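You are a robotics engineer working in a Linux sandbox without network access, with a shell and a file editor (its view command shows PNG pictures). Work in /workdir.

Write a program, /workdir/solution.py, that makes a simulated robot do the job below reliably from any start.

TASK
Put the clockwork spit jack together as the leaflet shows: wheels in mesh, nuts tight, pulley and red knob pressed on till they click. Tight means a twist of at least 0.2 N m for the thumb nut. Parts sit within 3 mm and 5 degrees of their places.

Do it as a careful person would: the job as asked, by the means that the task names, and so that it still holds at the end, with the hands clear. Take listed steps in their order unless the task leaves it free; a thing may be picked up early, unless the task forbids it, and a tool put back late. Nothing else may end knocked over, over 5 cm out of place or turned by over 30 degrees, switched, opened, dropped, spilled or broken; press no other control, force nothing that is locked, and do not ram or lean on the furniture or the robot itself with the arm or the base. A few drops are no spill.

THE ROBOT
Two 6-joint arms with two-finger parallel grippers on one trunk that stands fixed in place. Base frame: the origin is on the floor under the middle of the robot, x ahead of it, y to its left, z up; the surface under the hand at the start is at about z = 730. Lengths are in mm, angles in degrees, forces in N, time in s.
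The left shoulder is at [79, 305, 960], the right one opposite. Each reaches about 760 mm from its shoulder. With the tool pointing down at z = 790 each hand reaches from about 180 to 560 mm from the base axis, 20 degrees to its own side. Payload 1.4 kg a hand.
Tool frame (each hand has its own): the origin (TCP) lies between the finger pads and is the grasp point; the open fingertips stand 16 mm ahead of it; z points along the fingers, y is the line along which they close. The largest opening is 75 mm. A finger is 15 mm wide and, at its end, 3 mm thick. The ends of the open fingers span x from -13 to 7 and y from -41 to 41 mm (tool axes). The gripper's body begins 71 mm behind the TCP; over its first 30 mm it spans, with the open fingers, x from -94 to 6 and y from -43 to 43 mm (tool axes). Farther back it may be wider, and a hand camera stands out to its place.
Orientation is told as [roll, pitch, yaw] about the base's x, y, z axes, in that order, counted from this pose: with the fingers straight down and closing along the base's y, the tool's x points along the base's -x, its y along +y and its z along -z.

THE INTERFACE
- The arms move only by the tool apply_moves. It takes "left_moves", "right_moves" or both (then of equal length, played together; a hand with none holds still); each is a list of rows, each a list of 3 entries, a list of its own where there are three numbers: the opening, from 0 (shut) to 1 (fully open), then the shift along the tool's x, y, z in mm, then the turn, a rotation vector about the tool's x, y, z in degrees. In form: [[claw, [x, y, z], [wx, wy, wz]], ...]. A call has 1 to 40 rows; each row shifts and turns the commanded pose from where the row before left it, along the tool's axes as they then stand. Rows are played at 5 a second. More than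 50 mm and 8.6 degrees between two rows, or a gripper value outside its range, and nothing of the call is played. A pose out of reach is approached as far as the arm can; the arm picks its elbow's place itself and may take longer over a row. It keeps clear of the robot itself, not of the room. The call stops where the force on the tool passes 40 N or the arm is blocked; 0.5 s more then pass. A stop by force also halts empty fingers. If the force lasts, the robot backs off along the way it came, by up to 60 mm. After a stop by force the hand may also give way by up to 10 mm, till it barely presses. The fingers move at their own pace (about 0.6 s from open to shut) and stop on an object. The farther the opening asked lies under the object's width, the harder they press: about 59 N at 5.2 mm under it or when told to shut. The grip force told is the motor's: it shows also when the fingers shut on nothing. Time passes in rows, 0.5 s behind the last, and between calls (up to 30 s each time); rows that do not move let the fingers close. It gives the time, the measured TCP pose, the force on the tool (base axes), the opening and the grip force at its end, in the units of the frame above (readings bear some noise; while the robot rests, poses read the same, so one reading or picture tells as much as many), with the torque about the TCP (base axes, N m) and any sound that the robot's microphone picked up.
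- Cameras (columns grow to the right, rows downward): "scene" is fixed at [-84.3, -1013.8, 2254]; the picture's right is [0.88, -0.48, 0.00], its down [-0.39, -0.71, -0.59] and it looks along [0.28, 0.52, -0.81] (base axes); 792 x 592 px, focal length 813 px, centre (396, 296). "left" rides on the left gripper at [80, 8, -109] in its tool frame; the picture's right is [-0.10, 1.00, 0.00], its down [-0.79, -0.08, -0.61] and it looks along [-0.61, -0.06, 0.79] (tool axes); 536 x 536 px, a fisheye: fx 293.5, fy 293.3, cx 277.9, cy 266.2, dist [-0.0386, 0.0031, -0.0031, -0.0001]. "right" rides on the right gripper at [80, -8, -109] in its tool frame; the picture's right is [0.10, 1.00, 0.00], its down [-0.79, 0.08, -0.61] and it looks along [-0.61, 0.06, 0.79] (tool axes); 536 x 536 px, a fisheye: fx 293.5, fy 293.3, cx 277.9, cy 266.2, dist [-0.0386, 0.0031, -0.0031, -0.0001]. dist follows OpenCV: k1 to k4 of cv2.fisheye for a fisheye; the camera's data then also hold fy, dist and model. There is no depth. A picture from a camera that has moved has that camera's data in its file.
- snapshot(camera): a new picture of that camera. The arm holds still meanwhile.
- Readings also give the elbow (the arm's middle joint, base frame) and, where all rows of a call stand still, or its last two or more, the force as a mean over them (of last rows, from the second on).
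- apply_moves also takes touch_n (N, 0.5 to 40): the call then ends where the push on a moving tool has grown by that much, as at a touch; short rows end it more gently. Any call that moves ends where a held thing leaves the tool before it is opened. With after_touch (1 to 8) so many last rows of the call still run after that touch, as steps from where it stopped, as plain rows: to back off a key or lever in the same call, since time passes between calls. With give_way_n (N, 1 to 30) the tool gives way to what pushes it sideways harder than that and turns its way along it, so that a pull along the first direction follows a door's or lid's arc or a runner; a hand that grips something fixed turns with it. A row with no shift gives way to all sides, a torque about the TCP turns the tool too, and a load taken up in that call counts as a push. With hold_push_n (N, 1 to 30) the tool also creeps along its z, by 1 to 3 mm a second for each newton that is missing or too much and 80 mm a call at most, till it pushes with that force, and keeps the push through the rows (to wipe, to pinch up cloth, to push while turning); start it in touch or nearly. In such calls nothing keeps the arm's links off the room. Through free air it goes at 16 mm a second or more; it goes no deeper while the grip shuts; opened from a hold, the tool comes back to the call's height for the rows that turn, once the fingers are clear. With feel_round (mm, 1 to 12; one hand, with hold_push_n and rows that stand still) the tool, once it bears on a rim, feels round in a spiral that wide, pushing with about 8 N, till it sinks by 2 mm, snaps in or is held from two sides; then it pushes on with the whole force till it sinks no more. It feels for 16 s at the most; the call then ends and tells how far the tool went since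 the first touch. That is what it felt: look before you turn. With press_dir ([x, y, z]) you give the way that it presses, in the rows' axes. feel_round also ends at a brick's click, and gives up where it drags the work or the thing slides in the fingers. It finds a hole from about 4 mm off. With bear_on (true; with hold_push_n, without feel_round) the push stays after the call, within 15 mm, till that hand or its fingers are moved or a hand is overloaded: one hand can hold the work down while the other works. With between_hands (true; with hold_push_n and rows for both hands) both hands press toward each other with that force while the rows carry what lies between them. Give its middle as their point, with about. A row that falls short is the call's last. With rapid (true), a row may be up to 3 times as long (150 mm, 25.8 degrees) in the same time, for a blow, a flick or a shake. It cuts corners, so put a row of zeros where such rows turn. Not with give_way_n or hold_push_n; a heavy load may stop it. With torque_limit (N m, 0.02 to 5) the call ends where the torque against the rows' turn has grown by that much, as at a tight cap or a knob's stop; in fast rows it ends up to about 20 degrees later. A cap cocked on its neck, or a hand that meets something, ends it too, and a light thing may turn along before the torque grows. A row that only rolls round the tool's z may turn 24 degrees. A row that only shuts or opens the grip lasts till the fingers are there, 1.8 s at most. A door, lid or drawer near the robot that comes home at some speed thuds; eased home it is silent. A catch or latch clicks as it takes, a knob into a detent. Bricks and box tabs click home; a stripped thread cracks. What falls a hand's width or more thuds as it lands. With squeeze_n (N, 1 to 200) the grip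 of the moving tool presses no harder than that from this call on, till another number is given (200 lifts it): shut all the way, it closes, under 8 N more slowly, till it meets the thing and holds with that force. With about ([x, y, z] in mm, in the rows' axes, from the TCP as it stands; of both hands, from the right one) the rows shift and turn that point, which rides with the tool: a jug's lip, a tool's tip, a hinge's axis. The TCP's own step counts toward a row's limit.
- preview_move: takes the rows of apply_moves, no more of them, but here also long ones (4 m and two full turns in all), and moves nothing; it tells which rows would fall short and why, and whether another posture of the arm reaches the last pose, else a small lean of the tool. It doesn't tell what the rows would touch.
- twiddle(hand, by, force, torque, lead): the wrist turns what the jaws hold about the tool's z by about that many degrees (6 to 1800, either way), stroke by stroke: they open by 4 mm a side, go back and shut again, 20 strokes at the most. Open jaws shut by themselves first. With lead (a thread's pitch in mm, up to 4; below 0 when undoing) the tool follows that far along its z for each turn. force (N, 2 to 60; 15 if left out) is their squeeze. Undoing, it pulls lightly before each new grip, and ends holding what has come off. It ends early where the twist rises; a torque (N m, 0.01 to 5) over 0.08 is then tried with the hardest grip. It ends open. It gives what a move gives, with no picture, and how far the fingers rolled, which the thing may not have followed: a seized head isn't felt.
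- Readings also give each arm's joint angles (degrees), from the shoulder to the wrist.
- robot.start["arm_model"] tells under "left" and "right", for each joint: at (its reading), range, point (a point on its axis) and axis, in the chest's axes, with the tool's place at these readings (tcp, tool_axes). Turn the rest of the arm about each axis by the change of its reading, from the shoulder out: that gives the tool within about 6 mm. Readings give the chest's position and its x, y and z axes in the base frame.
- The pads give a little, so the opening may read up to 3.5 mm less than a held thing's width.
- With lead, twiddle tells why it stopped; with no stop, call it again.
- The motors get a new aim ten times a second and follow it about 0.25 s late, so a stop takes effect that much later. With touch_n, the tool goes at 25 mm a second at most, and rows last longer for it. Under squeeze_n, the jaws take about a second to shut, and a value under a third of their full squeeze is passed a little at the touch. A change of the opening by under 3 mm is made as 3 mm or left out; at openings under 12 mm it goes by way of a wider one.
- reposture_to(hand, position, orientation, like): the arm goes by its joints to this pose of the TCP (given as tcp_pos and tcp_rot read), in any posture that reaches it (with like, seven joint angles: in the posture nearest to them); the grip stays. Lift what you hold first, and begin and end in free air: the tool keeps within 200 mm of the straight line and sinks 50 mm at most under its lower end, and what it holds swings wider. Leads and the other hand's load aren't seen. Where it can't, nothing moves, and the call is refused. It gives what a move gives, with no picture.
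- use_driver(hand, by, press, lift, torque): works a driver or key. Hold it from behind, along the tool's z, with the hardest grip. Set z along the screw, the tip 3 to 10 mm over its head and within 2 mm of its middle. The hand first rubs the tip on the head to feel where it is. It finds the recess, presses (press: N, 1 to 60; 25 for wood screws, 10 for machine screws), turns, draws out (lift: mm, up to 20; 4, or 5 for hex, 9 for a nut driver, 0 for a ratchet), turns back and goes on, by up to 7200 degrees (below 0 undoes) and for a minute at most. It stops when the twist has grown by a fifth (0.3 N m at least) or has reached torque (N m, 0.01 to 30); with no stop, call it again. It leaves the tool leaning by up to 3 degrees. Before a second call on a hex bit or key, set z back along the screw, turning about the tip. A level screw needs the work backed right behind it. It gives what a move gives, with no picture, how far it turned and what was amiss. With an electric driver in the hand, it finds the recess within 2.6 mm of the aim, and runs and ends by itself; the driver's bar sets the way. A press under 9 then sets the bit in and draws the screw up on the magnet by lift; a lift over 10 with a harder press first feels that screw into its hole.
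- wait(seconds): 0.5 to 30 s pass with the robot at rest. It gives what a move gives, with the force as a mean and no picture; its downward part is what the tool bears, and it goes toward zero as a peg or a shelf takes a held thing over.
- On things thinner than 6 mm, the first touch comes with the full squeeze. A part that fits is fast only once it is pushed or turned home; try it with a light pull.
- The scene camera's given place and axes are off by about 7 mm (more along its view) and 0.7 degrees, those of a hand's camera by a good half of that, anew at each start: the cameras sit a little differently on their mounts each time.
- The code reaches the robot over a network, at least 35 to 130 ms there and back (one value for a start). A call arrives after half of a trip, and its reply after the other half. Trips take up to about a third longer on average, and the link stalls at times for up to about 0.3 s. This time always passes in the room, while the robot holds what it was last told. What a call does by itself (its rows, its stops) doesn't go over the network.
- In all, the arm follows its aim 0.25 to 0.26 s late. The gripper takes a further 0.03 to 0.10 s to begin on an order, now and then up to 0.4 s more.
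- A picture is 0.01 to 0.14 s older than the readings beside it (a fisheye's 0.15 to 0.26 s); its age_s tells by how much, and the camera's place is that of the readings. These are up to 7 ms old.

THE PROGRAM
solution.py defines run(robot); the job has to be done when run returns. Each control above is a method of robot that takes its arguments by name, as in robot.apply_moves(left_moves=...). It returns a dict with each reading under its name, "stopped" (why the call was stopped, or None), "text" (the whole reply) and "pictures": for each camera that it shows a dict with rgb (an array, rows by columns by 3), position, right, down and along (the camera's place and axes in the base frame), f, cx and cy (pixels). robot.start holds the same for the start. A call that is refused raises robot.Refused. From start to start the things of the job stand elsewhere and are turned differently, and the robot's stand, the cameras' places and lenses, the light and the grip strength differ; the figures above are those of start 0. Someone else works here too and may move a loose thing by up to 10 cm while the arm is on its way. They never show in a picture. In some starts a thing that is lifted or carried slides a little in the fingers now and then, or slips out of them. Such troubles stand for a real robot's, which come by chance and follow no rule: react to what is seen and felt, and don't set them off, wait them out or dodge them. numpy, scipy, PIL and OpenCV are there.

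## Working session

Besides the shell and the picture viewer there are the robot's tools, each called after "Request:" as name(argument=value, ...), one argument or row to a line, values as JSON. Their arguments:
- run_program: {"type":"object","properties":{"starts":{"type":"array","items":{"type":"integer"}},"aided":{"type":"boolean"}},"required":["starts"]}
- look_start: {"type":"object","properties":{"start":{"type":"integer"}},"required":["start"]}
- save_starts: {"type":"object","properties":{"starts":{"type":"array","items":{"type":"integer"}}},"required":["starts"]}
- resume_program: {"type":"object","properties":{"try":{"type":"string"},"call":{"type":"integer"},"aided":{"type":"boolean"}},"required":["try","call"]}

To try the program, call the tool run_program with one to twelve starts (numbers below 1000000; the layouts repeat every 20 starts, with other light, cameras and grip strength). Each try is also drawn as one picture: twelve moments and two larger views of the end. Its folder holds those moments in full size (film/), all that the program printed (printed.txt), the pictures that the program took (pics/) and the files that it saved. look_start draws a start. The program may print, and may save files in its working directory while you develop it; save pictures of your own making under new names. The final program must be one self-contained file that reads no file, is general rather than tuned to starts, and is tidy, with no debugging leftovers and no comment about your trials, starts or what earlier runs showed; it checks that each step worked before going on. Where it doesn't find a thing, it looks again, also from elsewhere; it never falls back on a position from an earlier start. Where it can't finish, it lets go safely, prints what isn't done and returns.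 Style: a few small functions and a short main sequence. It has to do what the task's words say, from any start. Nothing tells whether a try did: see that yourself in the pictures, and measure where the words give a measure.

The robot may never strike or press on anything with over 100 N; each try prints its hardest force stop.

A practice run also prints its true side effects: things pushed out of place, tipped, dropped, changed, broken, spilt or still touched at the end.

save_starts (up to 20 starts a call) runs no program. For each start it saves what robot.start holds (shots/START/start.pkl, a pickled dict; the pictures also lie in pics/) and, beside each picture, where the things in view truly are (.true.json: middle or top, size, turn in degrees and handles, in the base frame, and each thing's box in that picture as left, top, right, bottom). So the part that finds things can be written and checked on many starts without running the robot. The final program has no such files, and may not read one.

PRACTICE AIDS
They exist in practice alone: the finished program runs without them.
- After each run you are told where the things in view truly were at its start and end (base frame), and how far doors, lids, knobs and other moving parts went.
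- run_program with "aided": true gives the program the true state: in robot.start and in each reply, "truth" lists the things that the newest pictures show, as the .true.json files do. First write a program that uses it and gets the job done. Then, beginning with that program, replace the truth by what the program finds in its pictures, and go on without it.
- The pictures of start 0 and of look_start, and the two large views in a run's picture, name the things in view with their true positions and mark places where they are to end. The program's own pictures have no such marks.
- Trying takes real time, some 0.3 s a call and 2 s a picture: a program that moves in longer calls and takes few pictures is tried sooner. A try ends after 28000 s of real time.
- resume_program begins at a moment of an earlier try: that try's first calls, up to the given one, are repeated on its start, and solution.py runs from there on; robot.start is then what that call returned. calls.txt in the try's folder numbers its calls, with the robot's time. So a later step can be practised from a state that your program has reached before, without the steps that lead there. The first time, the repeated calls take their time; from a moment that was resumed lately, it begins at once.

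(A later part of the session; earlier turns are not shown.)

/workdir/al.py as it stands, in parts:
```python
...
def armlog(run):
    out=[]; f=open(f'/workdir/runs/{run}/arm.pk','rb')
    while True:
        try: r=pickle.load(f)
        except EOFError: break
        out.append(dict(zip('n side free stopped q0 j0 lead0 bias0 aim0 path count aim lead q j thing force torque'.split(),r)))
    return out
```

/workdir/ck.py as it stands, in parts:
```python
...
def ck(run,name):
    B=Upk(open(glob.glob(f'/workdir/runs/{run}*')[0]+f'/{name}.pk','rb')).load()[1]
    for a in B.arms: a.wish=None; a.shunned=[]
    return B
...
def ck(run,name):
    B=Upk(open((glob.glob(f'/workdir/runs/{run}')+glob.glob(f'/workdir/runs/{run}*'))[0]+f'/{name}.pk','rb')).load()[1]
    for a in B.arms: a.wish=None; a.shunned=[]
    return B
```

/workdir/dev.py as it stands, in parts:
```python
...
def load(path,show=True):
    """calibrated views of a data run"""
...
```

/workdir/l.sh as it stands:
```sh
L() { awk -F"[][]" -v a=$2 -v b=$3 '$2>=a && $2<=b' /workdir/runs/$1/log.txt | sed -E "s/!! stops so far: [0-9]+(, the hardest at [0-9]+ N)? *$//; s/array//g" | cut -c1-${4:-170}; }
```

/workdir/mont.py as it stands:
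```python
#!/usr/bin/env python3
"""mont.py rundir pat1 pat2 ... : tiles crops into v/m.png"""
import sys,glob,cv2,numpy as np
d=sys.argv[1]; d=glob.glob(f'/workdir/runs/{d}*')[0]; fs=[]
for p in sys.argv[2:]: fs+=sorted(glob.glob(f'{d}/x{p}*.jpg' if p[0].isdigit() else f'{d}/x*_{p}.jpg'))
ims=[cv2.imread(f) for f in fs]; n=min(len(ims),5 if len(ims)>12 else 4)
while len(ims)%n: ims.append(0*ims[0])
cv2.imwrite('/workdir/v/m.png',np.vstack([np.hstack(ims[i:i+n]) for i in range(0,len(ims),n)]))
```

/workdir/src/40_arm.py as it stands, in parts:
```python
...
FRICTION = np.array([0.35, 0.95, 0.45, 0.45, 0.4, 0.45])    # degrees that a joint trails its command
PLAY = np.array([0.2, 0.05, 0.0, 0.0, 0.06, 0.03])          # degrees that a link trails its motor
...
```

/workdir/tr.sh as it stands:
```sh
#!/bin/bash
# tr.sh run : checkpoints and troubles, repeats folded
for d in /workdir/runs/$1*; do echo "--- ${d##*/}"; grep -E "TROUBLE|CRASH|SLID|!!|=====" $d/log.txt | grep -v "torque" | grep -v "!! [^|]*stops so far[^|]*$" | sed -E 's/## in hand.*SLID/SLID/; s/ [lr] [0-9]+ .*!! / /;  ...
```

```bash
cd /workdir && . ./l.sh; ./tr.sh 040; echo; L 040_start16 138 152 230; echo; L 040_start16 905 914 200; echo; L 040_start4 160 182 200
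```

```text
--- 040_start11
bring_frame[135] s0[159] s1[191] s2[217] s3[242] s4[266] s5[289] s6[318] s7[344] s8[391] s9[505] s10[621] <[637] SLID> s11[783] s12[816] <[825] the fingers missed the pawl> <[849] stopped in row 1 (left hand): the held thing left the tool; the> <[850] the fingers missed the pawl> <[864] no grasp brings the pawl to its place> +++++finished[867] 
--- 040_start14
bring_frame[135] <[142] the frame isn't where it was> ++s0[239] s1[286] s2[312] s3[339] s4[365] s5[397] s6[425] s7[452] s8[499] s9[655] s10[823] s11[1052] s12[1078] s13[1104] <[1121] stopped in row 5 (right hand): the force on the tool passed its> <[1127] stopped in row 3 (right hand): the force on the tool passed its> <[1131] stopped in row 2 (right hand): the force on the tool passed its> <[1133] the fingers missed the key> <[1134] stopped in row 1 (right hand): the arm was blocked; the command> <[1136] right hand out of reach, approached as far as the arm can: row> <[1154] travel [ 16.4 -14.2 -13.1 -3.8 -5.1 -0.2]> <[1157] travel [ 19.9 -14.3 -14. -4.3 -5.4 -0.2]> <[1160] the arm doesn't get to its place> s14[1244] <[1257] the pulley isn't where it was> <[1292] snap> s15[1296] s16[1315] <[1341] snap> finished[1347] 
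--- 040_start16
bring_frame[134] <[147] left hand out of reach, approached as far as the arm can: row 22> <[148] travel [15.3 -5.9 54.8 0.5 -1.5 9.4]> <[150] left hand out of reach, approached as far as the arm can: row 3> s0[160] s1[200] s2[231] s3[254] s4[282] s5[312] s6[340] s7[371] s8[405] s9[577] s10[693] s11[883] s12[908] <[912] the pawl isn't where it was> +s13[966] s14[987] <[1008] snap> s15[1012] s16[1032] <[1055] snap> finished[1061] 
--- 040_start18
bring_frame[134] s0[158] s1[198] s2[227] s3[264] s4[309] s5[343] s6[385] s7[419] s8[454] s9[591] s10[738] <[769] the fingers don't get round the nut> s11[978] s12[1004] s13[1029] s14[1119] <[1141] snap> s15[1145] s16[1173] <[1205] snap> finished[1211] 
--- 040_start4
bring_frame[136] s0[160] <[166] the spring barrel isn't where it was> +s1[220] s2[244] s3[273] s4[334] <[391] stopped in row 4 (left hand): the held thing left the tool; the> <[392] the pillar has slipped out of the fingers> s5[509] s6[539] s7[568] <[595] the bridge isn't where it was> <[638] the bridge doesn't go home> <[894] a bridge is nowhere to be seen> +++++finished[2206] 
--- 040_start7
bring_frame[135] s0[180] s1[214] s2[242] s3[271] s4[294] s5[317] s6[345] s7[378] s8[426] s9[549] <[554] the thumb nut isn't where it was> +s10[882] <[998] a thumb nut is nowhere to be seen> +++++++finished[2801] 

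[138] l 7  [539.5, -8.4, 807.1] F [-1.8, 1.2, 0.8] M [0.03, -0.01, -0.01] w 19.6 0.0 
[139] l 2  [541.1, -4.9, 807.3] F [-1.4, -0.4, 1.0] M [0.01, 0.0, 0.02] w 19.6 0.0 
[140] l 2  [538.5, -10.1, 805.3] F [0.0, -0.1, 0.6] M [0.01, 0.0, -0.05] w 19.6 0.1 
[141] l 2  [540.4, -6.2, 806.3] F [-3.9, 1.8, 1.1] M [0.05, 0.0, 0.02] w 19.6 0.1 
[142] l 2  [543.0, -6.6, 805.7] F [-3.7, 1.7, 0.0] M [0.04, -0.02, -0.03] w 19.6 0.0 
[143] l 3  [541.2, -8.5, 794.0] F [3.5, -0.8, 0.4] M [0.03, 0.02, -0.02] w 19.6 0.0 
[143] ## at [-0.4 -0.5  0.9] [-0.   0.  -0.3  0.  -0.   0. ]
[144] l 1 {'squeeze_n': 60} [539.2, -7.3, 792.5] F [-6.3, 3.3, 1.6] M [-0.05, -0.31, 0.06] w 5.5 54.9 
[144] ## next False 1.2 0
[144] ## next False 1.2 0
[145] l 0 anchor [539.1, -7.5, 792.7] F [-5.0, 3.0, 1.5] M [-0.05, -0.3, 0.03] w 5.5 55.5 
[146] l 40  [416.8, -27.8, 849.6] F [7.0, -3.3, -12.8] M [0.16, 0.01, 0.02] w 5.5 54.9 
[147] l 38  [328.7, -7.6, 851.6] F [1.5, -0.2, -14.0] M [0.1, -0.12, -0.01] w 5.5 54.8 !! left hand out of reach, approached as far as the arm can: row 22 (row 22: joint 4 at its end (1 is at the shoulder); short by 3.0 mm and 2.0
[148] l 0 anchor [329.1, -7.9, 850.4] F [-4.2, 2.4, -12.1] M [0.1, -0.12, -0.02] w 5.5 54.9 
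[148] ## TROUBLE travel [15.3 -5.9 54.8  0.5 -1.5  9.4]
[149] l 1  [332.5, -8.8, 849.9] F [0.9, -0.3, -13.2] M [0.2, -0.12, 0.04] w 5.5 54.8 
[150] l 4  [334.0, -9.8, 857.0] F [2.4, -1.7, -13.7] M [0.13, -0.14, -0.01] w 5.5 54.7 !! left hand out of reach, approached as far as the arm can: row 3 (row 3: joint 4 at its end (1 is at the shoulder); short by 9.0 mm and 0.0 d
[151] l 0 anchor [336.6, -12.0, 854.5] F [1.8, -2.6, -13.6] M [0.11, -0.11, 0.01] w 5.5 55.5 
[152] l 13  [315.9, -3.3, 793.1] F [0.5, -1.4, -11.8] M [0.15, -0.13, 0.05] w 5.5 55.1 

[905] l 1  [310.8, 39.6, 826.8] F [0.6, -0.6, 0.8] M [0.03, -0.01, 0.03] w 29.2 54.9 
[906] l 1  [310.4, 39.3, 826.7] F [0.8, -0.2, 0.7] M [-0.02, 0.02, -0.02] w 44.4 0.0 
[907] l 5  [310.0, 41.7, 850.8] F [0.7, 0.7, -1.5] M [-0.05, 0.0, 0.01] w 44.4 0.0 
[908] ## jack 0.52 [-1.4  0.   0.6 -0.1 -0.  -0.1]
[908] ## height ratchet 1 [(0.33, -0.3), (0.3, 0.5), (0.13, 7.5), (0.14, 9.2), (0.13, 11.2)] [ 0.2  0.1 -0.3  0.1  0.  -0.2]
[908] ## ===== s12 clock 1963.3 cpu 111 MB 385 01:47
[908] ## plan pawl 0 cost 2.0 1.1 1
[909] l 0 anchor [310.0, 41.6, 850.7] F [0.2, 0.3, -1.8] M [-0.01, -0.02, 0.02] w 44.4 0.0 
[910] l 40  [487.1, 369.3, 787.0] F [-0.1, -0.2, 0.9] M [-0.03, 0.02, 0.01] w 26.3 0.0 
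[911] l 1  [487.1, 369.3, 787.0] F [0.8, -0.1, 0.7] M [0.01, 0.01, 0.0] w 26.3 0.1 
[912] ## approach pawl left 0 False 12 [-1.3 -0.5 18.9] [ 0.2  0.1 -1. ]
[912] ## TROUBLE the pawl isn't where it was
[913] l 0 anchor [486.7, 369.2, 785.8] F [-0.9, -0.2, 1.2] M [-0.05, -0.01, -0.02] w 26.3 0.0 
[914] l 40  [503.5, 323.4, 802.9] F [-0.8, 0.2, 0.5] M [0.0, 0.06, 0.04] w 75.1 0.0 

[160] ## jack 0.72 [-1.4 -1.2  2.9  0.2 -0.   1.2]
[160] ## ===== s0 clock 447.8 cpu 68 MB 329 01:30
[160] ## plan spring barrel 0 cost 1.4 3.2 1
[161] r 0 anchor [321.1, 9.0, 848.2] F [0.7, 0.1, -1.0] M [-0.01, -0.01, -0.04] w 20.7 0.2 
[162] r 38  [297.2, -473.7, 930.6] F [-0.3, 0.4, -0.8] M [0.02, -0.01, 0.01] w 20.7 0.0 
[163] l 0 anchor [301.5, 472.7, 931.8] F [0.1, 0.0, -0.4] M [0.05, 0.0, 0.04] w 75.0 0.0 
[164] l 40  [626.2, 143.9, 856.2] F [2.7, -0.6, 1.0] M [-0.01, 0.05, -0.03] w 30.8 0.0 
[165] l 8  [625.0, 105.1, 820.9] F [1.1, 0.1, 0.5] M [0.0, 0.01, -0.03] w 30.8 0.1 
[166] ## approach spring barrel left 0 False 16 [-3.5  0.  50.6] [ 0.5  0.  -0.9]
[166] ## TROUBLE the spring barrel isn't where it was
[167] l 0 anchor [624.2, 105.2, 818.3] F [-3.4, 2.1, 1.1] M [0.0, -0.04, -0.01] w 30.8 0.1 
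[168] l 34  [616.0, 105.5, 803.5] F [-0.9, 0.1, 0.2] M [-0.04, 0.03, 0.01] w 75.0 0.0 
[170] l 0 anchor [615.9, 105.4, 803.3] F [0.1, 0.7, 0.1] M [-0.04, 0.0, -0.02] w 75.0 0.0 
[171] l 20  [590.7, 78.5, 864.6] F [4.2, -0.6, -0.1] M [0.04, 0.03, -0.04] w 75.0 0.0 
[173] l 0 anchor [590.7, 78.6, 864.7] F [4.0, -0.7, -0.3] M [0.0, 0.02, -0.01] w 75.0 0.0 
[174] l 38  [624.5, 142.8, 833.2] F [-1.8, 0.6, 0.1] M [0.0, -0.04, -0.02] w 75.0 0.0 
[176] l 0 anchor [624.5, 143.6, 833.3] F [-2.4, 0.0, 0.2] M [-0.05, -0.01, -0.04] w 75.0 0.1 
[177] l 40  [569.5, 104.7, 870.3] F [0.5, -0.5, -0.7] M [-0.03, 0.0, -0.02] w 75.0 0.1 
[178] l 16  [572.8, 61.0, 800.2] F [-0.8, 0.7, 2.4] M [-0.06, 0.02, 0.0] w 74.8 0.0 
[179] ## inspect spring barrel 0 False
[179] ## TROUBLE the spring barrel isn't where it was
[180] l 0 anchor [572.9, 60.9, 799.7] F [-0.5, -0.1, 1.8] M [-0.05, 0.03, 0.01] w 74.8 0.1 
[181] l 23  [580.0, 77.3, 876.8] F [2.3, -1.2, -0.2] M [0.03, -0.05, -0.01] w 75.0 0.0 
```

```bash
cd /workdir && . ./l.sh; L 040_start18 755 772 200
```

```text
[755] r 2  [301.6, -121.9, 836.7] F [0.5, 0.5, -1.0] M [0.02, -0.02, 0.0] w 24.7 55.1 
[756] r 5  [304.5, -123.8, 826.9] F [-0.5, 1.6, 4.6] M [-0.04, 0.09, 0.0] w 24.7 55.2 
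[757] r 2  [304.2, -123.3, 826.9] F [0.1, -0.4, 7.6] M [-0.05, 0.05, 0.03] w 24.7 54.9 
[757] ## tap [0. 0.] -0.0 [ 0.7  0.8 -6.3] [ 0.1 -0.4  7.6] 10.62
[757] ## end [ 0.7  0.8  5.  -0.   0.2  0. ]
[758] r 1  [304.2, -123.1, 827.4] F [-0.5, 0.1, -0.6] M [-0.08, -0.01, -0.05] w 24.7 55.4 
[759] r 1  [304.3, -123.2, 827.3] F [-1.2, -0.5, -0.1] M [0.02, 0.05, 0.03] w 40.7 0.1 
[760] r 5  [304.6, -122.3, 852.2] F [-0.2, 0.1, -0.4] M [0.01, -0.04, 0.05] w 40.7 0.0 
[761] ## jack 0.53 [-1.3  0.4  0.1 -0.1 -0.3  0.1]
[761] ## height thumb nut 1 [(0.47, -0.8), (0.39, 0.6), (0.14, 6.7), (0.16, 9.8), (0.18, 11.5)] [ 0.3 -0.2 -0.8 -0.   0.1 -0.2]
[762] r 0 anchor [304.7, -123.6, 852.9] F [-0.2, 0.7, -0.4] M [0.01, 0.01, 0.0] w 40.7 0.1 
[763] r 20  [305.8, -124.0, 864.8] F [0.0, -0.2, 1.0] M [-0.04, 0.01, 0.03] w 34.8 0.0 
[764] ## jack 0.57 [-1.8  0.5  0.5 -0.1 -0.1  0.3]
[765] r 2  [304.3, -120.9, 849.9] F [0.0, 0.6, 0.7] M [-0.02, 0.04, -0.01] w 34.8 0.0 
[766] r 4  [305.2, -121.4, 835.1] F [1.0, 0.4, 1.5] M [0.0, 0.01, 0.02] w 34.8 0.1 
[767] r 17  [308.3, -119.7, 833.8] F [-0.2, 1.5, 0.3] M [0.0, 0.02, -0.04] w 34.8 0.0 
[768] r 2  [302.0, -120.3, 828.6] F [-0.1, -1.0, 1.1] M [0.01, -0.03, -0.01] w 34.8 0.0 
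[769] r 2  [309.9, -118.0, 835.3] F [1.5, 1.3, -0.9] M [-0.02, 0.02, 0.01] w 34.8 0.0 
[769] ## TROUBLE the fingers don't get round the nut
[770] r 1  [310.1, -118.3, 835.2] F [-0.3, 0.5, -0.9] M [0.0, 0.05, 0.0] w 46.7 0.1 
[771] r 7  [310.4, -118.9, 875.5] F [-0.8, -0.7, -1.7] M [0.01, -0.02, 0.03] w 46.7 0.0 
[772] r 0 anchor [310.5, -118.9, 875.7] F [0.6, 0.5, -0.9] M [0.01, -0.01, 0.02] w 46.7 0.1 
```

```bash
cd /workdir && . ./l.sh; grep -h "^\[147\]\|^\[150\]" runs/040_start16/log.txt; cat al.py; cat > _s.py <<'E'
from dev import *
from al import armlog
import pickle
s=pickle.load(open('shots/16/start.pkl','rb'))
print(s['arm_model']['left']['range'], s['arm_model']['right']['range'])
for e in armlog('040_start16'):
    if 144<=e['n']<=153: print(e['n'],e['side'],'aim',e['aim'],'q',e['q'],'\n',e['path'][-3:])
for e in armlog('040_start18'):
    if 765<=e['n']<=769: print(e['n'],e['side'],'aim',e['aim'],'q',e['q'],'goal',e['path'][-1])
E
python3 _s.py; grep -h "out of reach" runs/0[34]*/log.txt | sed -E 's/.*!! //' | cut -c1-260 | sort | uniq -c | sort -rn | head -30
```

```text
[147] l 38  [328.7, -7.6, 851.6] F [1.5, -0.2, -14.0] M [0.1, -0.12, -0.01] w 5.5 54.8 !! left hand out of reach, approached as far as the arm can: row 22 (row 22: joint 4 at its end (1 is at the shoulder); short by 3.0 mm and 2.0 degrees)
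[150] l 4  [334.0, -9.8, 857.0] F [2.4, -1.7, -13.7] M [0.13, -0.14, -0.01] w 5.5 54.7 !! left hand out of reach, approached as far as the arm can: row 3 (row 3: joint 4 at its end (1 is at the shoulder); short by 9.0 mm and 0.0 degrees)
from ck import *
def armlog(run):
    out=[]; f=open(f'/workdir/runs/{run}/arm.pk','rb')
    while True:
        try: r=pickle.load(f)
        except EOFError: break
        out.append(dict(zip('n side free stopped q0 j0 lead0 bias0 aim0 path count aim lead q j thing force torque'.split(),r)))
    return out
[[-148.0, 173.0], [-88.0, 118.0], [0.0, 0.0], [2.0, 175.0], [-88.0, 88.0], [2.0, 178.0], [-118.0, 118.0]] [[-148.0, 173.0], [-88.0, 118.0], [0.0, 0.0], [2.0, 175.0], [-88.0, 88.0], [2.0, 178.0], [-118.0, 118.0]]
148 left aim [41.3  53.15 53.4  87.13 75.89 37.64] q [41.33 56.61 55.01 81.   80.72 37.96] 
 [[42.96 60.29 61.48 73.19 81.45 30.19]
 [42.96 60.29 61.48 73.19 81.45 30.19]
 [42.96 60.29 61.48 73.19 81.45 30.19]]
149 left aim [41.09 53.2  53.46 86.78 75.83 37.68] q [41.1  56.53 55.01 80.29 80.7  38.01] 
 [[41.13 56.61 55.01 81.   80.66 37.98]]
151 left aim [41.04 52.18 53.24 85.85 75.86 37.81] q [41.07 55.71 54.95 79.43 80.71 38.03] 
 [[41.12 55.97 52.72 83.22 80.65 37.97]
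 [41.12 55.76 51.41 84.74 80.65 37.96]
 [41.11 55.62 49.98 86.32 80.65 37.95]]
152 left aim [43.47 58.02 60.59 79.57 77.62 29.4 ] q [43.17 60.29 61.76 72.18 81.61 30.2 ] 
 [[42.96 60.29 61.48 73.19 81.45 30.19]
 [42.96 60.29 61.48 73.19 81.45 30.19]
 [42.96 60.29 61.48 73.19 81.45 30.19]]
765 right aim [ 36.06  27.45 103.21  54.49  89.77   0.94] q [ 35.75  26.78 102.79  55.01  89.38   1.33] goal [ 35.5   26.45 102.85  55.02  89.3    1.47]
766 right aim [ 35.61  28.79 104.81  51.46  89.58   1.84] q [ 35.55  28.11 104.45  51.78  89.34   1.38] goal [ 35.51  27.9  104.43  51.99  89.3    1.49]
767 right aim [  43.09   15.6   121.24   46.26   89.11 -110.86] q [  43.32   16.18  120.85   46.61   89.21 -110.39] goal [  43.65   16.71  120.86   46.78   89.25 -110.37]
768 right aim [  44.41   17.79  121.24   47.23   89.   -110.87] q [  44.02   17.13  121.     47.2    89.16 -110.62] goal [  43.65   16.71  120.86   46.78   89.25 -110.37]
769 right aim [  43.24   15.64  120.29   46.16   89.25 -109.82] q [  43.29   15.95  120.74   46.35   89.11 -110.4 ] goal [  43.65   16.71  120.86   46.78   89.25 -110.37]
      1 right hand out of reach, approached as far as the arm can: row 8 (row 8: joint 4 at its end (1 is at the shoulder); short by 6.0 mm and 3.0 degrees)
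      1 right hand out of reach, approached as far as the arm can: row 5 (row 5: joint 4 at its end (1 is at the shoulder); short by 7.0 mm and 0.0 degrees)
      1 right hand out of reach, approached as far as the arm can: row 4 (row 4: the arm can't take that pose from this posture; short by 5.0 mm and 7.0 degrees)
      1 right hand out of reach, approached as far as the arm can: row 4 (row 4: joint 4 at its end (1 is at the shoulder); short by 9.0 mm and 0.0 degrees)
      1 right hand out of reach, approached as far as the arm can: row 4 (row 4: joint 4 at its end (1 is at the shoulder); short by 18.0 mm and 1.0 degrees) | stopped in row 4 (right hand): the force on the tool passed its limit at 40 N (the readings are from after t
      1 right hand out of reach, approached as far as the arm can: row 34 (row 34: the arm can't take that pose from this posture; short by 9.0 mm and 4.0 degrees)
      1 right hand out of reach, approached as far as the arm can: row 28 (row 28: joint 4 at its end (1 is at the shoulder); short by 6.0 mm and 5.0 degrees)
      1 right hand out of reach, approached as far as the arm can: row 2 (row 2: joint 4 at its end (1 is at the shoulder); short by 7.0 mm and 0.0 degrees) | stopped in row 3 (right hand): the arm was blocked; the commanded pose is now the measured one
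      1 right hand out of reach, approached as far as the arm can: row 2 (row 2: joint 4 at its end (1 is at the shoulder); short by 17.0 mm and 8.0 degrees)
      1 right hand out of reach, approached as far as the arm can: row 1 (row 1: the arm can't take that pose from this posture; short by 4.0 mm and 3.0 degrees)
      1 right hand out of reach, approached as far as the arm can: row 1 (row 1: the arm can't take that pose from this posture; short by 3.0 mm and 5.0 degrees)
      1 right hand out of reach, approached as far as the arm can: row 1 (row 1: the arm can't take that pose from this posture; short by 24.0 mm and 4.0 degrees)
      1 right hand out of reach, approached as far as the arm can: row 1 (row 1: the arm can't take that pose from this posture; short by 21.0 mm and 3.0 degrees)
      1 right hand out of reach, approached as far as the arm can: row 1 (row 1: the arm can't take that pose from this posture; short by 21.0 mm and 2.0 degrees)
      1 right hand out of reach, approached as far as the arm can: row 1 (row 1: the arm can't take that pose from this posture; short by 14.0 mm and 7.0 degrees)
      1 right hand out of reach, approached as far as the arm can: row 1 (row 1: the arm can't take that pose from this posture; short by 12.0 mm and 2.0 degrees)
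      1 right hand out of reach, approached as far as the arm can: row 1 (row 1: joint 6 at its end (1 is at the shoulder); short by 6.0 mm and 2.0 degrees)
      1 right hand out of reach, approached as far as the arm can: row 1 (row 1: joint 6 at its end (1 is at the shoulder); short by 18.0 mm and 6.0 degrees)
      1 right hand out of reach, approached as far as the arm can: row 1 (row 1: joint 6 at its end (1 is at the shoulder); short by 12.0 mm and 2.0 degrees)
      1 right hand out of reach, approached as far as the arm can: row 1 (row 1: joint 4 at its end (1 is at the shoulder); short by 24.0 mm and 2.0 degrees)
      1 right hand out of reach, approached as far as the arm can: row 1 (row 1: joint 4 at its end (1 is at the shoulder); short by 19.0 mm and 6.0 degrees)
      1 left hand out of reach, approached as far as the arm can: row 3 (row 3: joint 4 at its end (1 is at the shoulder); short by 9.0 mm and 0.0 degrees)
      1 left hand out of reach, approached as far as the arm can: row 22 (row 22: joint 4 at its end (1 is at the shoulder); short by 3.0 mm and 2.0 degrees)
```

```bash
cd /workdir && cat > _s.py <<'E'
from dev import *
from al import armlog
import pickle,glob,os
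np.set_printoptions(precision=2,suppress=True,linewidth=200)
rows=[]
for run in sorted(glob.glob('runs/040*')):
    run=os.path.basename(run)
    B=ck(run,'s0') if 0 else None
    for e in armlog(run):
        if e['free'] and not e['stopped'] and not e['thing']:
            rows.append((run,e['side'],e['lead']/(FRICTION+PLAY),e['aim']-e['q'],e['q'],e['count'],e['q']-e['q0']))
print(len(rows))
d=np.array([r[2] for r in rows]); lag=np.array([r[3] for r in rows]); q=np.array([r[4] for r in rows]); cnt=np.array([r[5] for r in rows]); mv=np.array([r[6] for r in rows])
runs=np.array([r[0]+r[1] for r in rows])
for j in range(6):
    ok=(np.abs(d[:,j])>0.95)&(np.abs(mv[:,j])>0.1)&(np.abs(lag[:,j])<3)
    print('joint',j,'n',ok.sum())
    out=[]
    for r in np.unique(runs):
        k=ok&(runs==r); A=np.c_[d[k,j],np.ones(k.sum())]; c=np.linalg.lstsq(A,lag[k,j],rcond=None)[0]; out.append((*c,np.std(lag[k,j]-A@c)))
    print(np.array(out).T)
    # by reach
    reach=np.sin(np.radians(q[:,1]))*264+np.sin(np.radians(q[:,1]+q[:,2]))*260
    out=[]
    for lo,hi in (0,250),(250,300),(300,350),(350,400),(400,450),(450,600):
        k=ok&(reach>=lo)&(reach<hi)
        if k.sum()<10: continue
        A=np.c_[d[k,j],np.ones(k.sum())]; c=np.linalg.lstsq(A,lag[k,j],rcond=None)[0]; out.append((lo,k.sum(),*c,np.std(lag[k,j]-A@c)))
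    print(np.array(out).T)
E
python3 _s.py
```

```text
2379
joint 0 n 2071
[[ 0.4   0.27  0.25  0.25  0.21  0.25  0.26  0.24  0.25  0.26  0.26  0.26]
 [ 0.11 -0.03  0.02 -0.   -0.06 -0.04 -0.04  0.    0.01  0.    0.01  0.01]
 [ 0.26  0.13  0.12  0.11  0.13  0.14  0.16  0.14  0.09  0.09  0.11  0.09]]
[[250.   300.   350.   400.   450.  ]
 [303.   292.   406.   531.   533.  ]
 [  0.29   0.26   0.25   0.25   0.25]
 [  0.04  -0.03   0.01  -0.    -0.  ]
 [  0.22   0.12   0.11   0.09   0.09]]
joint 1 n 2248
[[ 0.86  0.85  0.79  0.82  0.9   0.8   0.82  0.87  0.86  0.84  0.9   0.88]
 [-0.01 -0.14 -0.07 -0.07 -0.13 -0.15 -0.01 -0.15 -0.08 -0.1  -0.15 -0.2 ]
 [ 0.39  0.29  0.26  0.4   0.3   0.28  0.25  0.38  0.27  0.3   0.32  0.28]]
[[250.   300.   350.   400.   450.  ]
 [294.   304.   419.   563.   659.  ]
 [  0.74   0.73   0.82   0.93   0.97]
 [ -0.06  -0.14  -0.14  -0.17  -0.16]
 [  0.27   0.18   0.2    0.22   0.43]]
joint 2 n 2239
[[ 0.52  0.45  0.42  0.45  0.43  0.4   0.41  0.46  0.37  0.37  0.26  0.45]
 [-0.13 -0.06 -0.04 -0.09 -0.08 -0.05 -0.18 -0.04 -0.06 -0.06  0.1   0.01]
 [ 0.72  0.37  0.42  0.47  0.4   0.41  0.4   0.41  0.46  0.47  0.5   0.41]]
[[250.   300.   350.   400.   450.  ]
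 [276.   300.   420.   568.   669.  ]
 [  0.48   0.44   0.42   0.41   0.31]
 [ -0.03  -0.05  -0.06  -0.04  -0.01]
 [  0.27   0.22   0.29   0.37   0.7 ]]
joint 3 n 2280
[[ 0.48  0.34  0.33  0.29  0.3   0.4   0.27  0.28  0.31  0.26  0.23  0.4 ]
 [ 0.07 -0.   -0.07  0.03 -0.03  0.03  0.07 -0.    0.01 -0.06 -0.11 -0.09]
 [ 0.56  0.3   0.28  0.34  0.33  0.3   0.26  0.33  0.33  0.32  0.35  0.32]]
[[250.   300.   350.   400.   450.  ]
 [293.   305.   431.   575.   668.  ]
 [  0.3    0.35   0.34   0.32   0.27]
 [ -0.02  -0.04  -0.05  -0.05  -0.08]
 [  0.24   0.22   0.28   0.28   0.49]]
joint 4 n 1931
[[ 0.44  0.35  0.37  0.37  0.41  0.43  0.34  0.31  0.46  0.46  0.47  0.37]
 [-0.03  0.05  0.01  0.07 -0.01 -0.01 -0.04  0.04  0.01  0.03  0.01  0.03]
 [ 0.15  0.17  0.14  0.24  0.16  0.19  0.18  0.16  0.2   0.15  0.16  0.17]]
[[250.   300.   350.   400.   450.  ]
 [204.   247.   388.   485.   601.  ]
 [  0.37   0.4    0.42   0.36   0.47]
 [ -0.04   0.07  -0.     0.02   0.03]
 [  0.15   0.15   0.15   0.19   0.19]]
joint 5 n 1910
[[ 0.41  0.38  0.49  0.37  0.42  0.35  0.35  0.41  0.43  0.47  0.4   0.46]
 [ 0.1  -0.04  0.01 -0.04 -0.05 -0.05 -0.02  0.04  0.02 -0.01 -0.01  0.03]
 [ 0.3   0.17  0.17  0.22  0.18  0.14  0.18  0.16  0.15  0.15  0.17  0.15]]
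[[250.   300.   350.   400.   450.  ]
 [284.   288.   378.   507.   446.  ]
 [  0.41   0.43   0.44   0.42   0.42]
 [  0.04  -0.01  -0.01   0.01  -0.01]
 [  0.24   0.16   0.16   0.16   0.16]]
```

```bash
cd /workdir && cat >> _s.py <<'E'
print('settle steps')
R=[e for run in sorted(glob.glob('runs/040*')) for e in armlog(os.path.basename(run)) if e['free'] and not e['stopped'] and e['count']==2]
q=np.array([e['q'] for e in R]); want=np.array([e['path'][-1]-e['j0'] for e in R]); got=np.array([e['j']-e['j0'] for e in R]); lag=np.array([e['aim']-e['q'] for e in R]); bias=np.array([e['bias0'] for e in R]); held=np.array([bool(e['thing']) for e in R])
reach=np.sin(np.radians(q[:,1]))*264+np.sin(np.radians(q[:,1]+q[:,2]))*260
for j in range(6):
    out=[]
    for lo,hi in (0,300),(300,350),(350,400),(400,450),(450,600):
        k=(reach>=lo)&(reach<hi)&(np.abs(want[:,j])>0.08)&(np.abs(want[:,j])<2)&~held
        s=np.sign(want[k,j]); over=(got[k,j]-want[k,j])*s
        out.append((lo,k.sum(),np.mean(np.abs(want[k,j])),np.mean(over),np.median(over),np.std(over),np.mean(np.abs(got[k,j])<0.03),np.median(lag[k,j]*s)))
    print(j); print(np.array(out))
E
python3 _s.py | sed -n '/settle steps/,$p'
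```

```text
settle steps
0
[[  0.    85.     0.35   0.11   0.12   0.24   0.11   0.28]
 [300.    34.     0.21   0.01   0.01   0.11   0.09   0.35]
 [350.    33.     0.2    0.    -0.02   0.15   0.18   0.37]
 [400.    48.     0.16   0.02   0.01   0.11   0.08   0.35]
 [450.    57.     0.18  -0.05  -0.02   0.14   0.18   0.36]]
1
[[  0.    79.     0.29   0.15   0.12   0.24   0.04   0.82]
 [300.    39.     0.35   0.07   0.06   0.21   0.05   0.93]
 [350.    45.     0.33  -0.05  -0.05   0.29   0.33   1.  ]
 [400.    59.     0.34  -0.11  -0.11   0.24   0.32   1.06]
 [450.    97.     0.38  -0.12  -0.09   0.37   0.24   1.09]]
2
[[  0.    75.     0.3    0.01   0.03   0.2    0.05   0.54]
 [300.    40.     0.39  -0.02  -0.06   0.21   0.12   0.44]
 [350.    44.     0.41  -0.03  -0.01   0.24   0.07   0.46]
 [400.    68.     0.45  -0.08  -0.16   0.33   0.09   0.58]
 [450.   107.     0.61  -0.04  -0.12   0.66   0.08   0.42]]
3
[[  0.    78.     0.26   0.17   0.14   0.23   0.04   0.31]
 [300.    37.     0.3    0.2    0.18   0.2    0.     0.31]
 [350.    47.     0.38   0.04   0.13   0.47   0.     0.36]
 [400.    68.     0.41   0.02   0.09   0.45   0.09   0.41]
 [450.   104.     0.43  -0.01   0.01   0.82   0.06   0.41]]
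4
[[  0.    55.     0.23   0.12   0.13   0.15   0.04   0.32]
 [300.    27.     0.22   0.07   0.04   0.16   0.04   0.35]
 [350.    32.     0.17   0.04   0.04   0.14   0.12   0.38]
 [400.    47.     0.24   0.09   0.11   0.14   0.02   0.35]
 [450.    61.     0.21   0.02   0.05   0.36   0.1    0.34]]
5
[[  0.    62.     0.21   0.15   0.1    0.17   0.03   0.38]
 [300.    30.     0.21   0.13   0.15   0.15   0.     0.32]
 [350.    24.     0.22   0.08   0.08   0.11   0.04   0.4 ]
 [400.    46.     0.21   0.12   0.12   0.14   0.     0.33]
 [450.    70.     0.22   0.07   0.12   0.18   0.04   0.34]]
```

```bash
cd /workdir && . ./l.sh; L 040_start4 568 642 170 | grep "##" | cut -c1-150; L 040_start11 816 828 170; python3 mont.py 040_start11 082 083 084; ls runs/040_start11/x08*
```

```text
[568] ## jack 0.52 [-0.3 -0.2 -0.3 -0.2  0.  -0.2]
[568] ## height pillar 1 [(0.58, -0.3), (0.34, 4.2), (0.36, 5.2), (0.17, 8.5), (0.09, 11.8)] [ 0.3  0.1 -0.3 -0.1 -0.2  0. ]
[568] ## ===== s7 clock 1336.7 cpu 112 MB 346 01:39
[568] ## plan bridge 0 cost 4.9 8.9 61
[574] ## approach bridge right 1250 [-2.  -0.2 -0.8 -0.1 -0.1 -0.2] 9.6 [44.2 -1.8 24.3] [ 0.1  0.5 -0.9]
[580] ## at [0.1 0.2 2.2] [-0.  -0.  -0.   0.  -0.1 -0. ]
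[583] ## in hand (787, ([ 0.5, -0. ,  0.1,  0.4,  0. , -0.2])) (790, ([ 0.5, -0. ,  0.1,  0.4,  0. , -0.2])) 
[583] ## next False 9.0 0
[587] ## in hand (757, ([ 0.1, -0. , -0.1, -0. , -0.1, -0. ])) (754, ([ 0.1,  0. , -0.1, -0. , -0.1, -0. ])) 
[589] ## down [ 6.4  0.5 13.4  0.7 -1.8  0.2] [-3.3 -1.2  4.6]
[592] ## plan bridge 0 cost 4.8 0.3 1
[595] ## approach bridge right 319 [ 8.6  4.4 -0.5  0.   0.2  0.6] 9.6 [44.7 -1.3 23.9] [-0.   0.2 -1. ]
[595] ## TROUBLE the bridge isn't where it was
[608] ## inspect bridge 492 ((13.265709781533102, 1.2738041827503257), 1)
[608] ## plan bridge 1 cost 2.2 0.4 1
[611] ## approach bridge right 387 [-0.8 -1.2 -0.9  0.   0.   0.3] 37.3 [-20.8   0.2   9.3] [-0.2  0.  -1. ]
[613] ## at [0.2 0.8 1.7] [-0.  -0.1  0.2 -0.3 -0.1 -0. ]
[616] ## in hand (136, ([-0.2,  0.5, -0.3, -1.2, -0.7,  0.3])) (148, ([-2.3, -0.7, 11.2,  0.3, -9.9, -0.9])) 
[616] ## next True 0.4 0
[616] ## next True 0.4 0
[620] ## in hand (108, ([ 0.8,  0.2, -0.1, -0.8, -0.2,  0.1])) (81, ([ 3.4, -0.1, -1.9, -1. , -1.7,  0.5])) 
[620] ## jack 0.73 [ 0.5  2.7  0.   0.3 -0.2 -0.4]
[625] ## tap [0. 0.] -0.0 [ 0.1 -0.2 -9.1] [ 0.6  1.2 -2.7] 1554.0
[626] ## slide 0.0 [0. 0.] -4 [-0.4  0.2  9.1] [ 0.3 -0.2 -0.1] [-0.2 -0.3  5.2]
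[627] ## slide -1.5 [-1.4  1.4] -2 [-0.3 -0.   9. ] [-0.1 -0.8 -0.3] [-1.7 -1.7  3.4]
[628] ## slide 1.5 [-0. -4.] -2 [-0.4 -0.5  7.3] [ 0.2 -0.6  0. ] [-1.1  2.3  4.4]
[629] ## slide -3.0 [2.8 2.8] -2 [-0.2  0.1  8.4] [-0.5 -0.  -0.5] [-5.1 -3.7  3.4]
[630] ## slide 3.0 [-4.  0.] -2 [-0.9 -0.1  7.4] [ 0.  -0.7 -0.1] [0.8 0.9 4.5]
[631] ## slide 0.0 [ 2.8 -2.8] -2 [-0.2 -0.3  7.5] [ 0.1 -0.7 -0.3] [-4.  -0.6  4.3]
[632] ## slide 0.0 [0. 4.] -2 [-0.2  0.   8.1] [-0.6 -0.2 -0.3] [-3.  -4.8  2.4]
[633] ## slide -1.5 [-2.8 -2.8] -2 [-0.6 -0.2  7.3] [ 0.  -0.6 -0.6] [-1.1  1.8  5.2]
[634] ## slide 1.5 [ 4. -0.] -2 [0.  0.  8.2] [ 0.1 -0.1 -0.3] [-5.8 -3.1  2.4]
[635] ## slide -3.0 [-2.8  2.8] -2 [-0.4 -0.3  8.2] [-0.7 -1.  -0.8] [-1.1 -2.5  4.2]
[636] ## slide 3.0 [ 0. -4.] -2 [-0.2 -0.6  7.3] [ 0.2 -0.8 -0.2] [-1.7  3.3  5.9]
[637] ## slide 0.0 [2.8 2.8] -2 [ 0.2 -0.1  8.5] [-0.5 -0.3 -0.4] [-4.9 -4.1  2. ]
[638] ## slide 0.0 [-4.  0.] -2 [-0.7 -0.2  7. ] [-0.4 -0.8 -0.4] [-0.4  0.5  5.1]
[638] ## TROUBLE the bridge doesn't go home
[639] ## next False inf 0
[816] ## jack 0.55 [-0.4 -0.2  0.3 -0.2  0.1 -0.1]
[816] ## height ratchet 1 [(0.37, 0.1), (0.32, 0.8), (0.14, 6.7), (0.16, 9.6), (0.17, 11.3)] [ 0.1 -0.1  0.1  0.2 -0.2 -0.2]
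[816] ## ===== s12 clock 1851.0 cpu 102 MB 388 01:46
[816] ## plan pawl 0 cost 8.1 1.1 61
[817] l 0 anchor [312.8, 57.3, 850.5] F [0.0, 0.6, -1.4] M [0.0, -0.02, 0.02] w 44.4 0.0 
[818] l 27  [457.1, 123.7, 773.4] F [0.4, 0.3, 1.5] M [0.01, 0.04, -0.03] w 19.4 0.0 
[819] ## approach pawl left 31 [-0.6 -2.5  0.1  0.  -0.   0.7] 12 [-1.3 -0.5 18.9] [ 0.2  0.1 -1. ]
[820] l 2  [454.5, 123.4, 761.8] F [-1.1, 0.7, 1.4] M [0.0, 0.02, 0.0] w 19.4 0.1 
[821] l 4  [454.0, 122.4, 756.3] F [-1.3, 0.8, 6.4] M [0.04, -0.03, -0.02] w 19.4 0.0 
[822] l 2  [454.2, 122.1, 756.7] F [-3.4, 3.0, 4.1] M [-0.02, -0.05, 0.06] w 19.4 0.0 
[823] l 2  [453.9, 121.9, 756.3] F [-1.6, 0.7, 8.6] M [0.01, -0.11, 0.06] w 19.4 0.0 
[824] l 2  [454.0, 121.9, 756.1] F [-2.6, 1.6, 9.8] M [0.0, -0.12, 0.0] w 19.4 0.1 
[824] ## at [ 0.7 -1.1 -7.2] [-0.   0.9  0.6 -1.5 -0.2 -0.1]
[825] l 1 {'squeeze_n': 60} [455.6, 121.5, 755.1] F [-0.8, 1.6, 7.9] M [0.07, 0.06, 0.04] w 0.0 41.0 
[825] ## TROUBLE the fingers missed the pawl
[826] l 1  [454.9, 123.0, 756.5] F [0.6, -0.5, 1.2] M [-0.07, -0.02, 0.01] w 15.9 0.1 
[827] l 7  [453.6, 122.3, 788.1] F [1.6, -1.2, -1.5] M [0.03, 0.0, -0.02] w 15.9 0.1 
[828] l 0 anchor [453.7, 122.4, 787.9] F [-0.4, -0.1, -1.7] M [0.0, -0.05, 0.0] w 15.9 0.0 
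runs/040_start11/x0816_jack.jpg
runs/040_start11/x0816_seated.jpg
runs/040_start11/x0819_pick.jpg
runs/040_start11/x0839_inspect.jpg
runs/040_start11/x0842_pick.jpg
runs/040_start11/x0864_inspect.jpg
```

View /workdir/v/m.png

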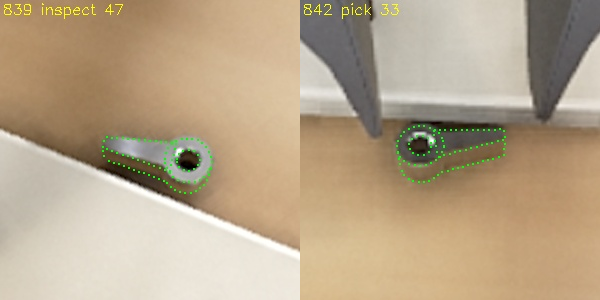

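```bash
cd /workdir && for d in runs/034* runs/040*; do echo -n "$d: "; awk '/===== s7/{f=1} /===== s8/{f=0} f' $d/log.txt | grep -E "## (plan|approach|next|slide|TROUBLE|tap|end)" | awk '/plan/{printf "plan %s/%s ", $7,$8} /approach/{s=$0; sub(/^[^]]*\][^]]*\]/,"",s); printf "{%s} ", s} /next True/{printf "N%s ",$5} /tap/{printf "t"} /slide/{printf "s"} /TROUBLE/{printf " T! "}' | cut -c1-250; echo; done
```

```text
runs/034_start10: plan 2.7/1.4 { 37.3 [-22.    0.2   9.4] [ 0.  0. -1.]} N1.4 N1.4 tsssssss

runs/034_start11: 
runs/034_start12: plan 2.2/0.4 { 37.3 [-20.8   0.2   9.3] [-0.2  0.  -1. ]} N0.3 N0.3 tsssssss

runs/034_start15: plan 4.8/8.9 { 9.6 [44.5 -1.6 24.4] [ 0.   0.3 -0.9]} plan 4.8/0.4 { 9.6 [44.7 -1.3 23.9] [-0.   0.2 -1. ]} N0.4 N0.4 tssssssssssssss

runs/034_start4: 
runs/034_start7: plan 4.9/8.8 { 9.6 [44.2 -1.8 24.3] [ 0.1  0.5 -0.9]} plan 4.7/0.3 { 9.6 [44.7 -1.3 23.9] [-0.   0.2 -1. ]}  T! plan 3.6/0.3 { 37.3 [-22.1   0.2  13.6] [-0.2  0.  -1. ]}  T! plan 8.3/0.3 { 37.3 [-21.6   0.2  16.1] [-0.2  0.  -1. ]}  T! plan 8.8/0.3 {

runs/040_start11: plan 4.9/8.8 { 9.6 [44.2 -1.8 24.3] [ 0.1  0.5 -0.9]} plan 4.8/0.3 { 9.6 [44.7 -1.3 23.9] [-0.   0.2 -1. ]} N3.5 N3.5 tsssss

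runs/040_start14: plan 2.3/0.4 { 37.3 [-20.8   0.2   9.3] [-0.2  0.  -1. ]} N0.4 N0.4 tsssss

runs/040_start16: plan 4.9/0.9 { 9.6 [44.5 -1.6 24.4] [ 0.   0.3 -0.9]} N0.9 N0.9 tsssss

runs/040_start18: plan 5.0/5.6 { 9.6 [44.2 -1.6 24.4] [ 0.1  0.3 -0.9]} N5.6 N5.6 tsssss

runs/040_start4: plan 4.9/8.9 { 9.6 [44.2 -1.8 24.3] [ 0.1  0.5 -0.9]} plan 4.8/0.3 { 9.6 [44.7 -1.3 23.9] [-0.   0.2 -1. ]}  T! plan 2.2/0.4 { 37.3 [-20.8   0.2   9.3] [-0.2  0.  -1. ]} N0.4 N0.4 tsssssssssssss T!  T!  T!  T!  T!  T!  T! 

runs/040_start7: plan 4.8/8.8 { 9.6 [44.2 -1.8 24.3] [ 0.1  0.5 -0.9]} plan 4.7/0.3 { 9.6 [44.7 -1.3 23.9] [-0.   0.2 -1. ]} N0.4 N0.4 tssss
```

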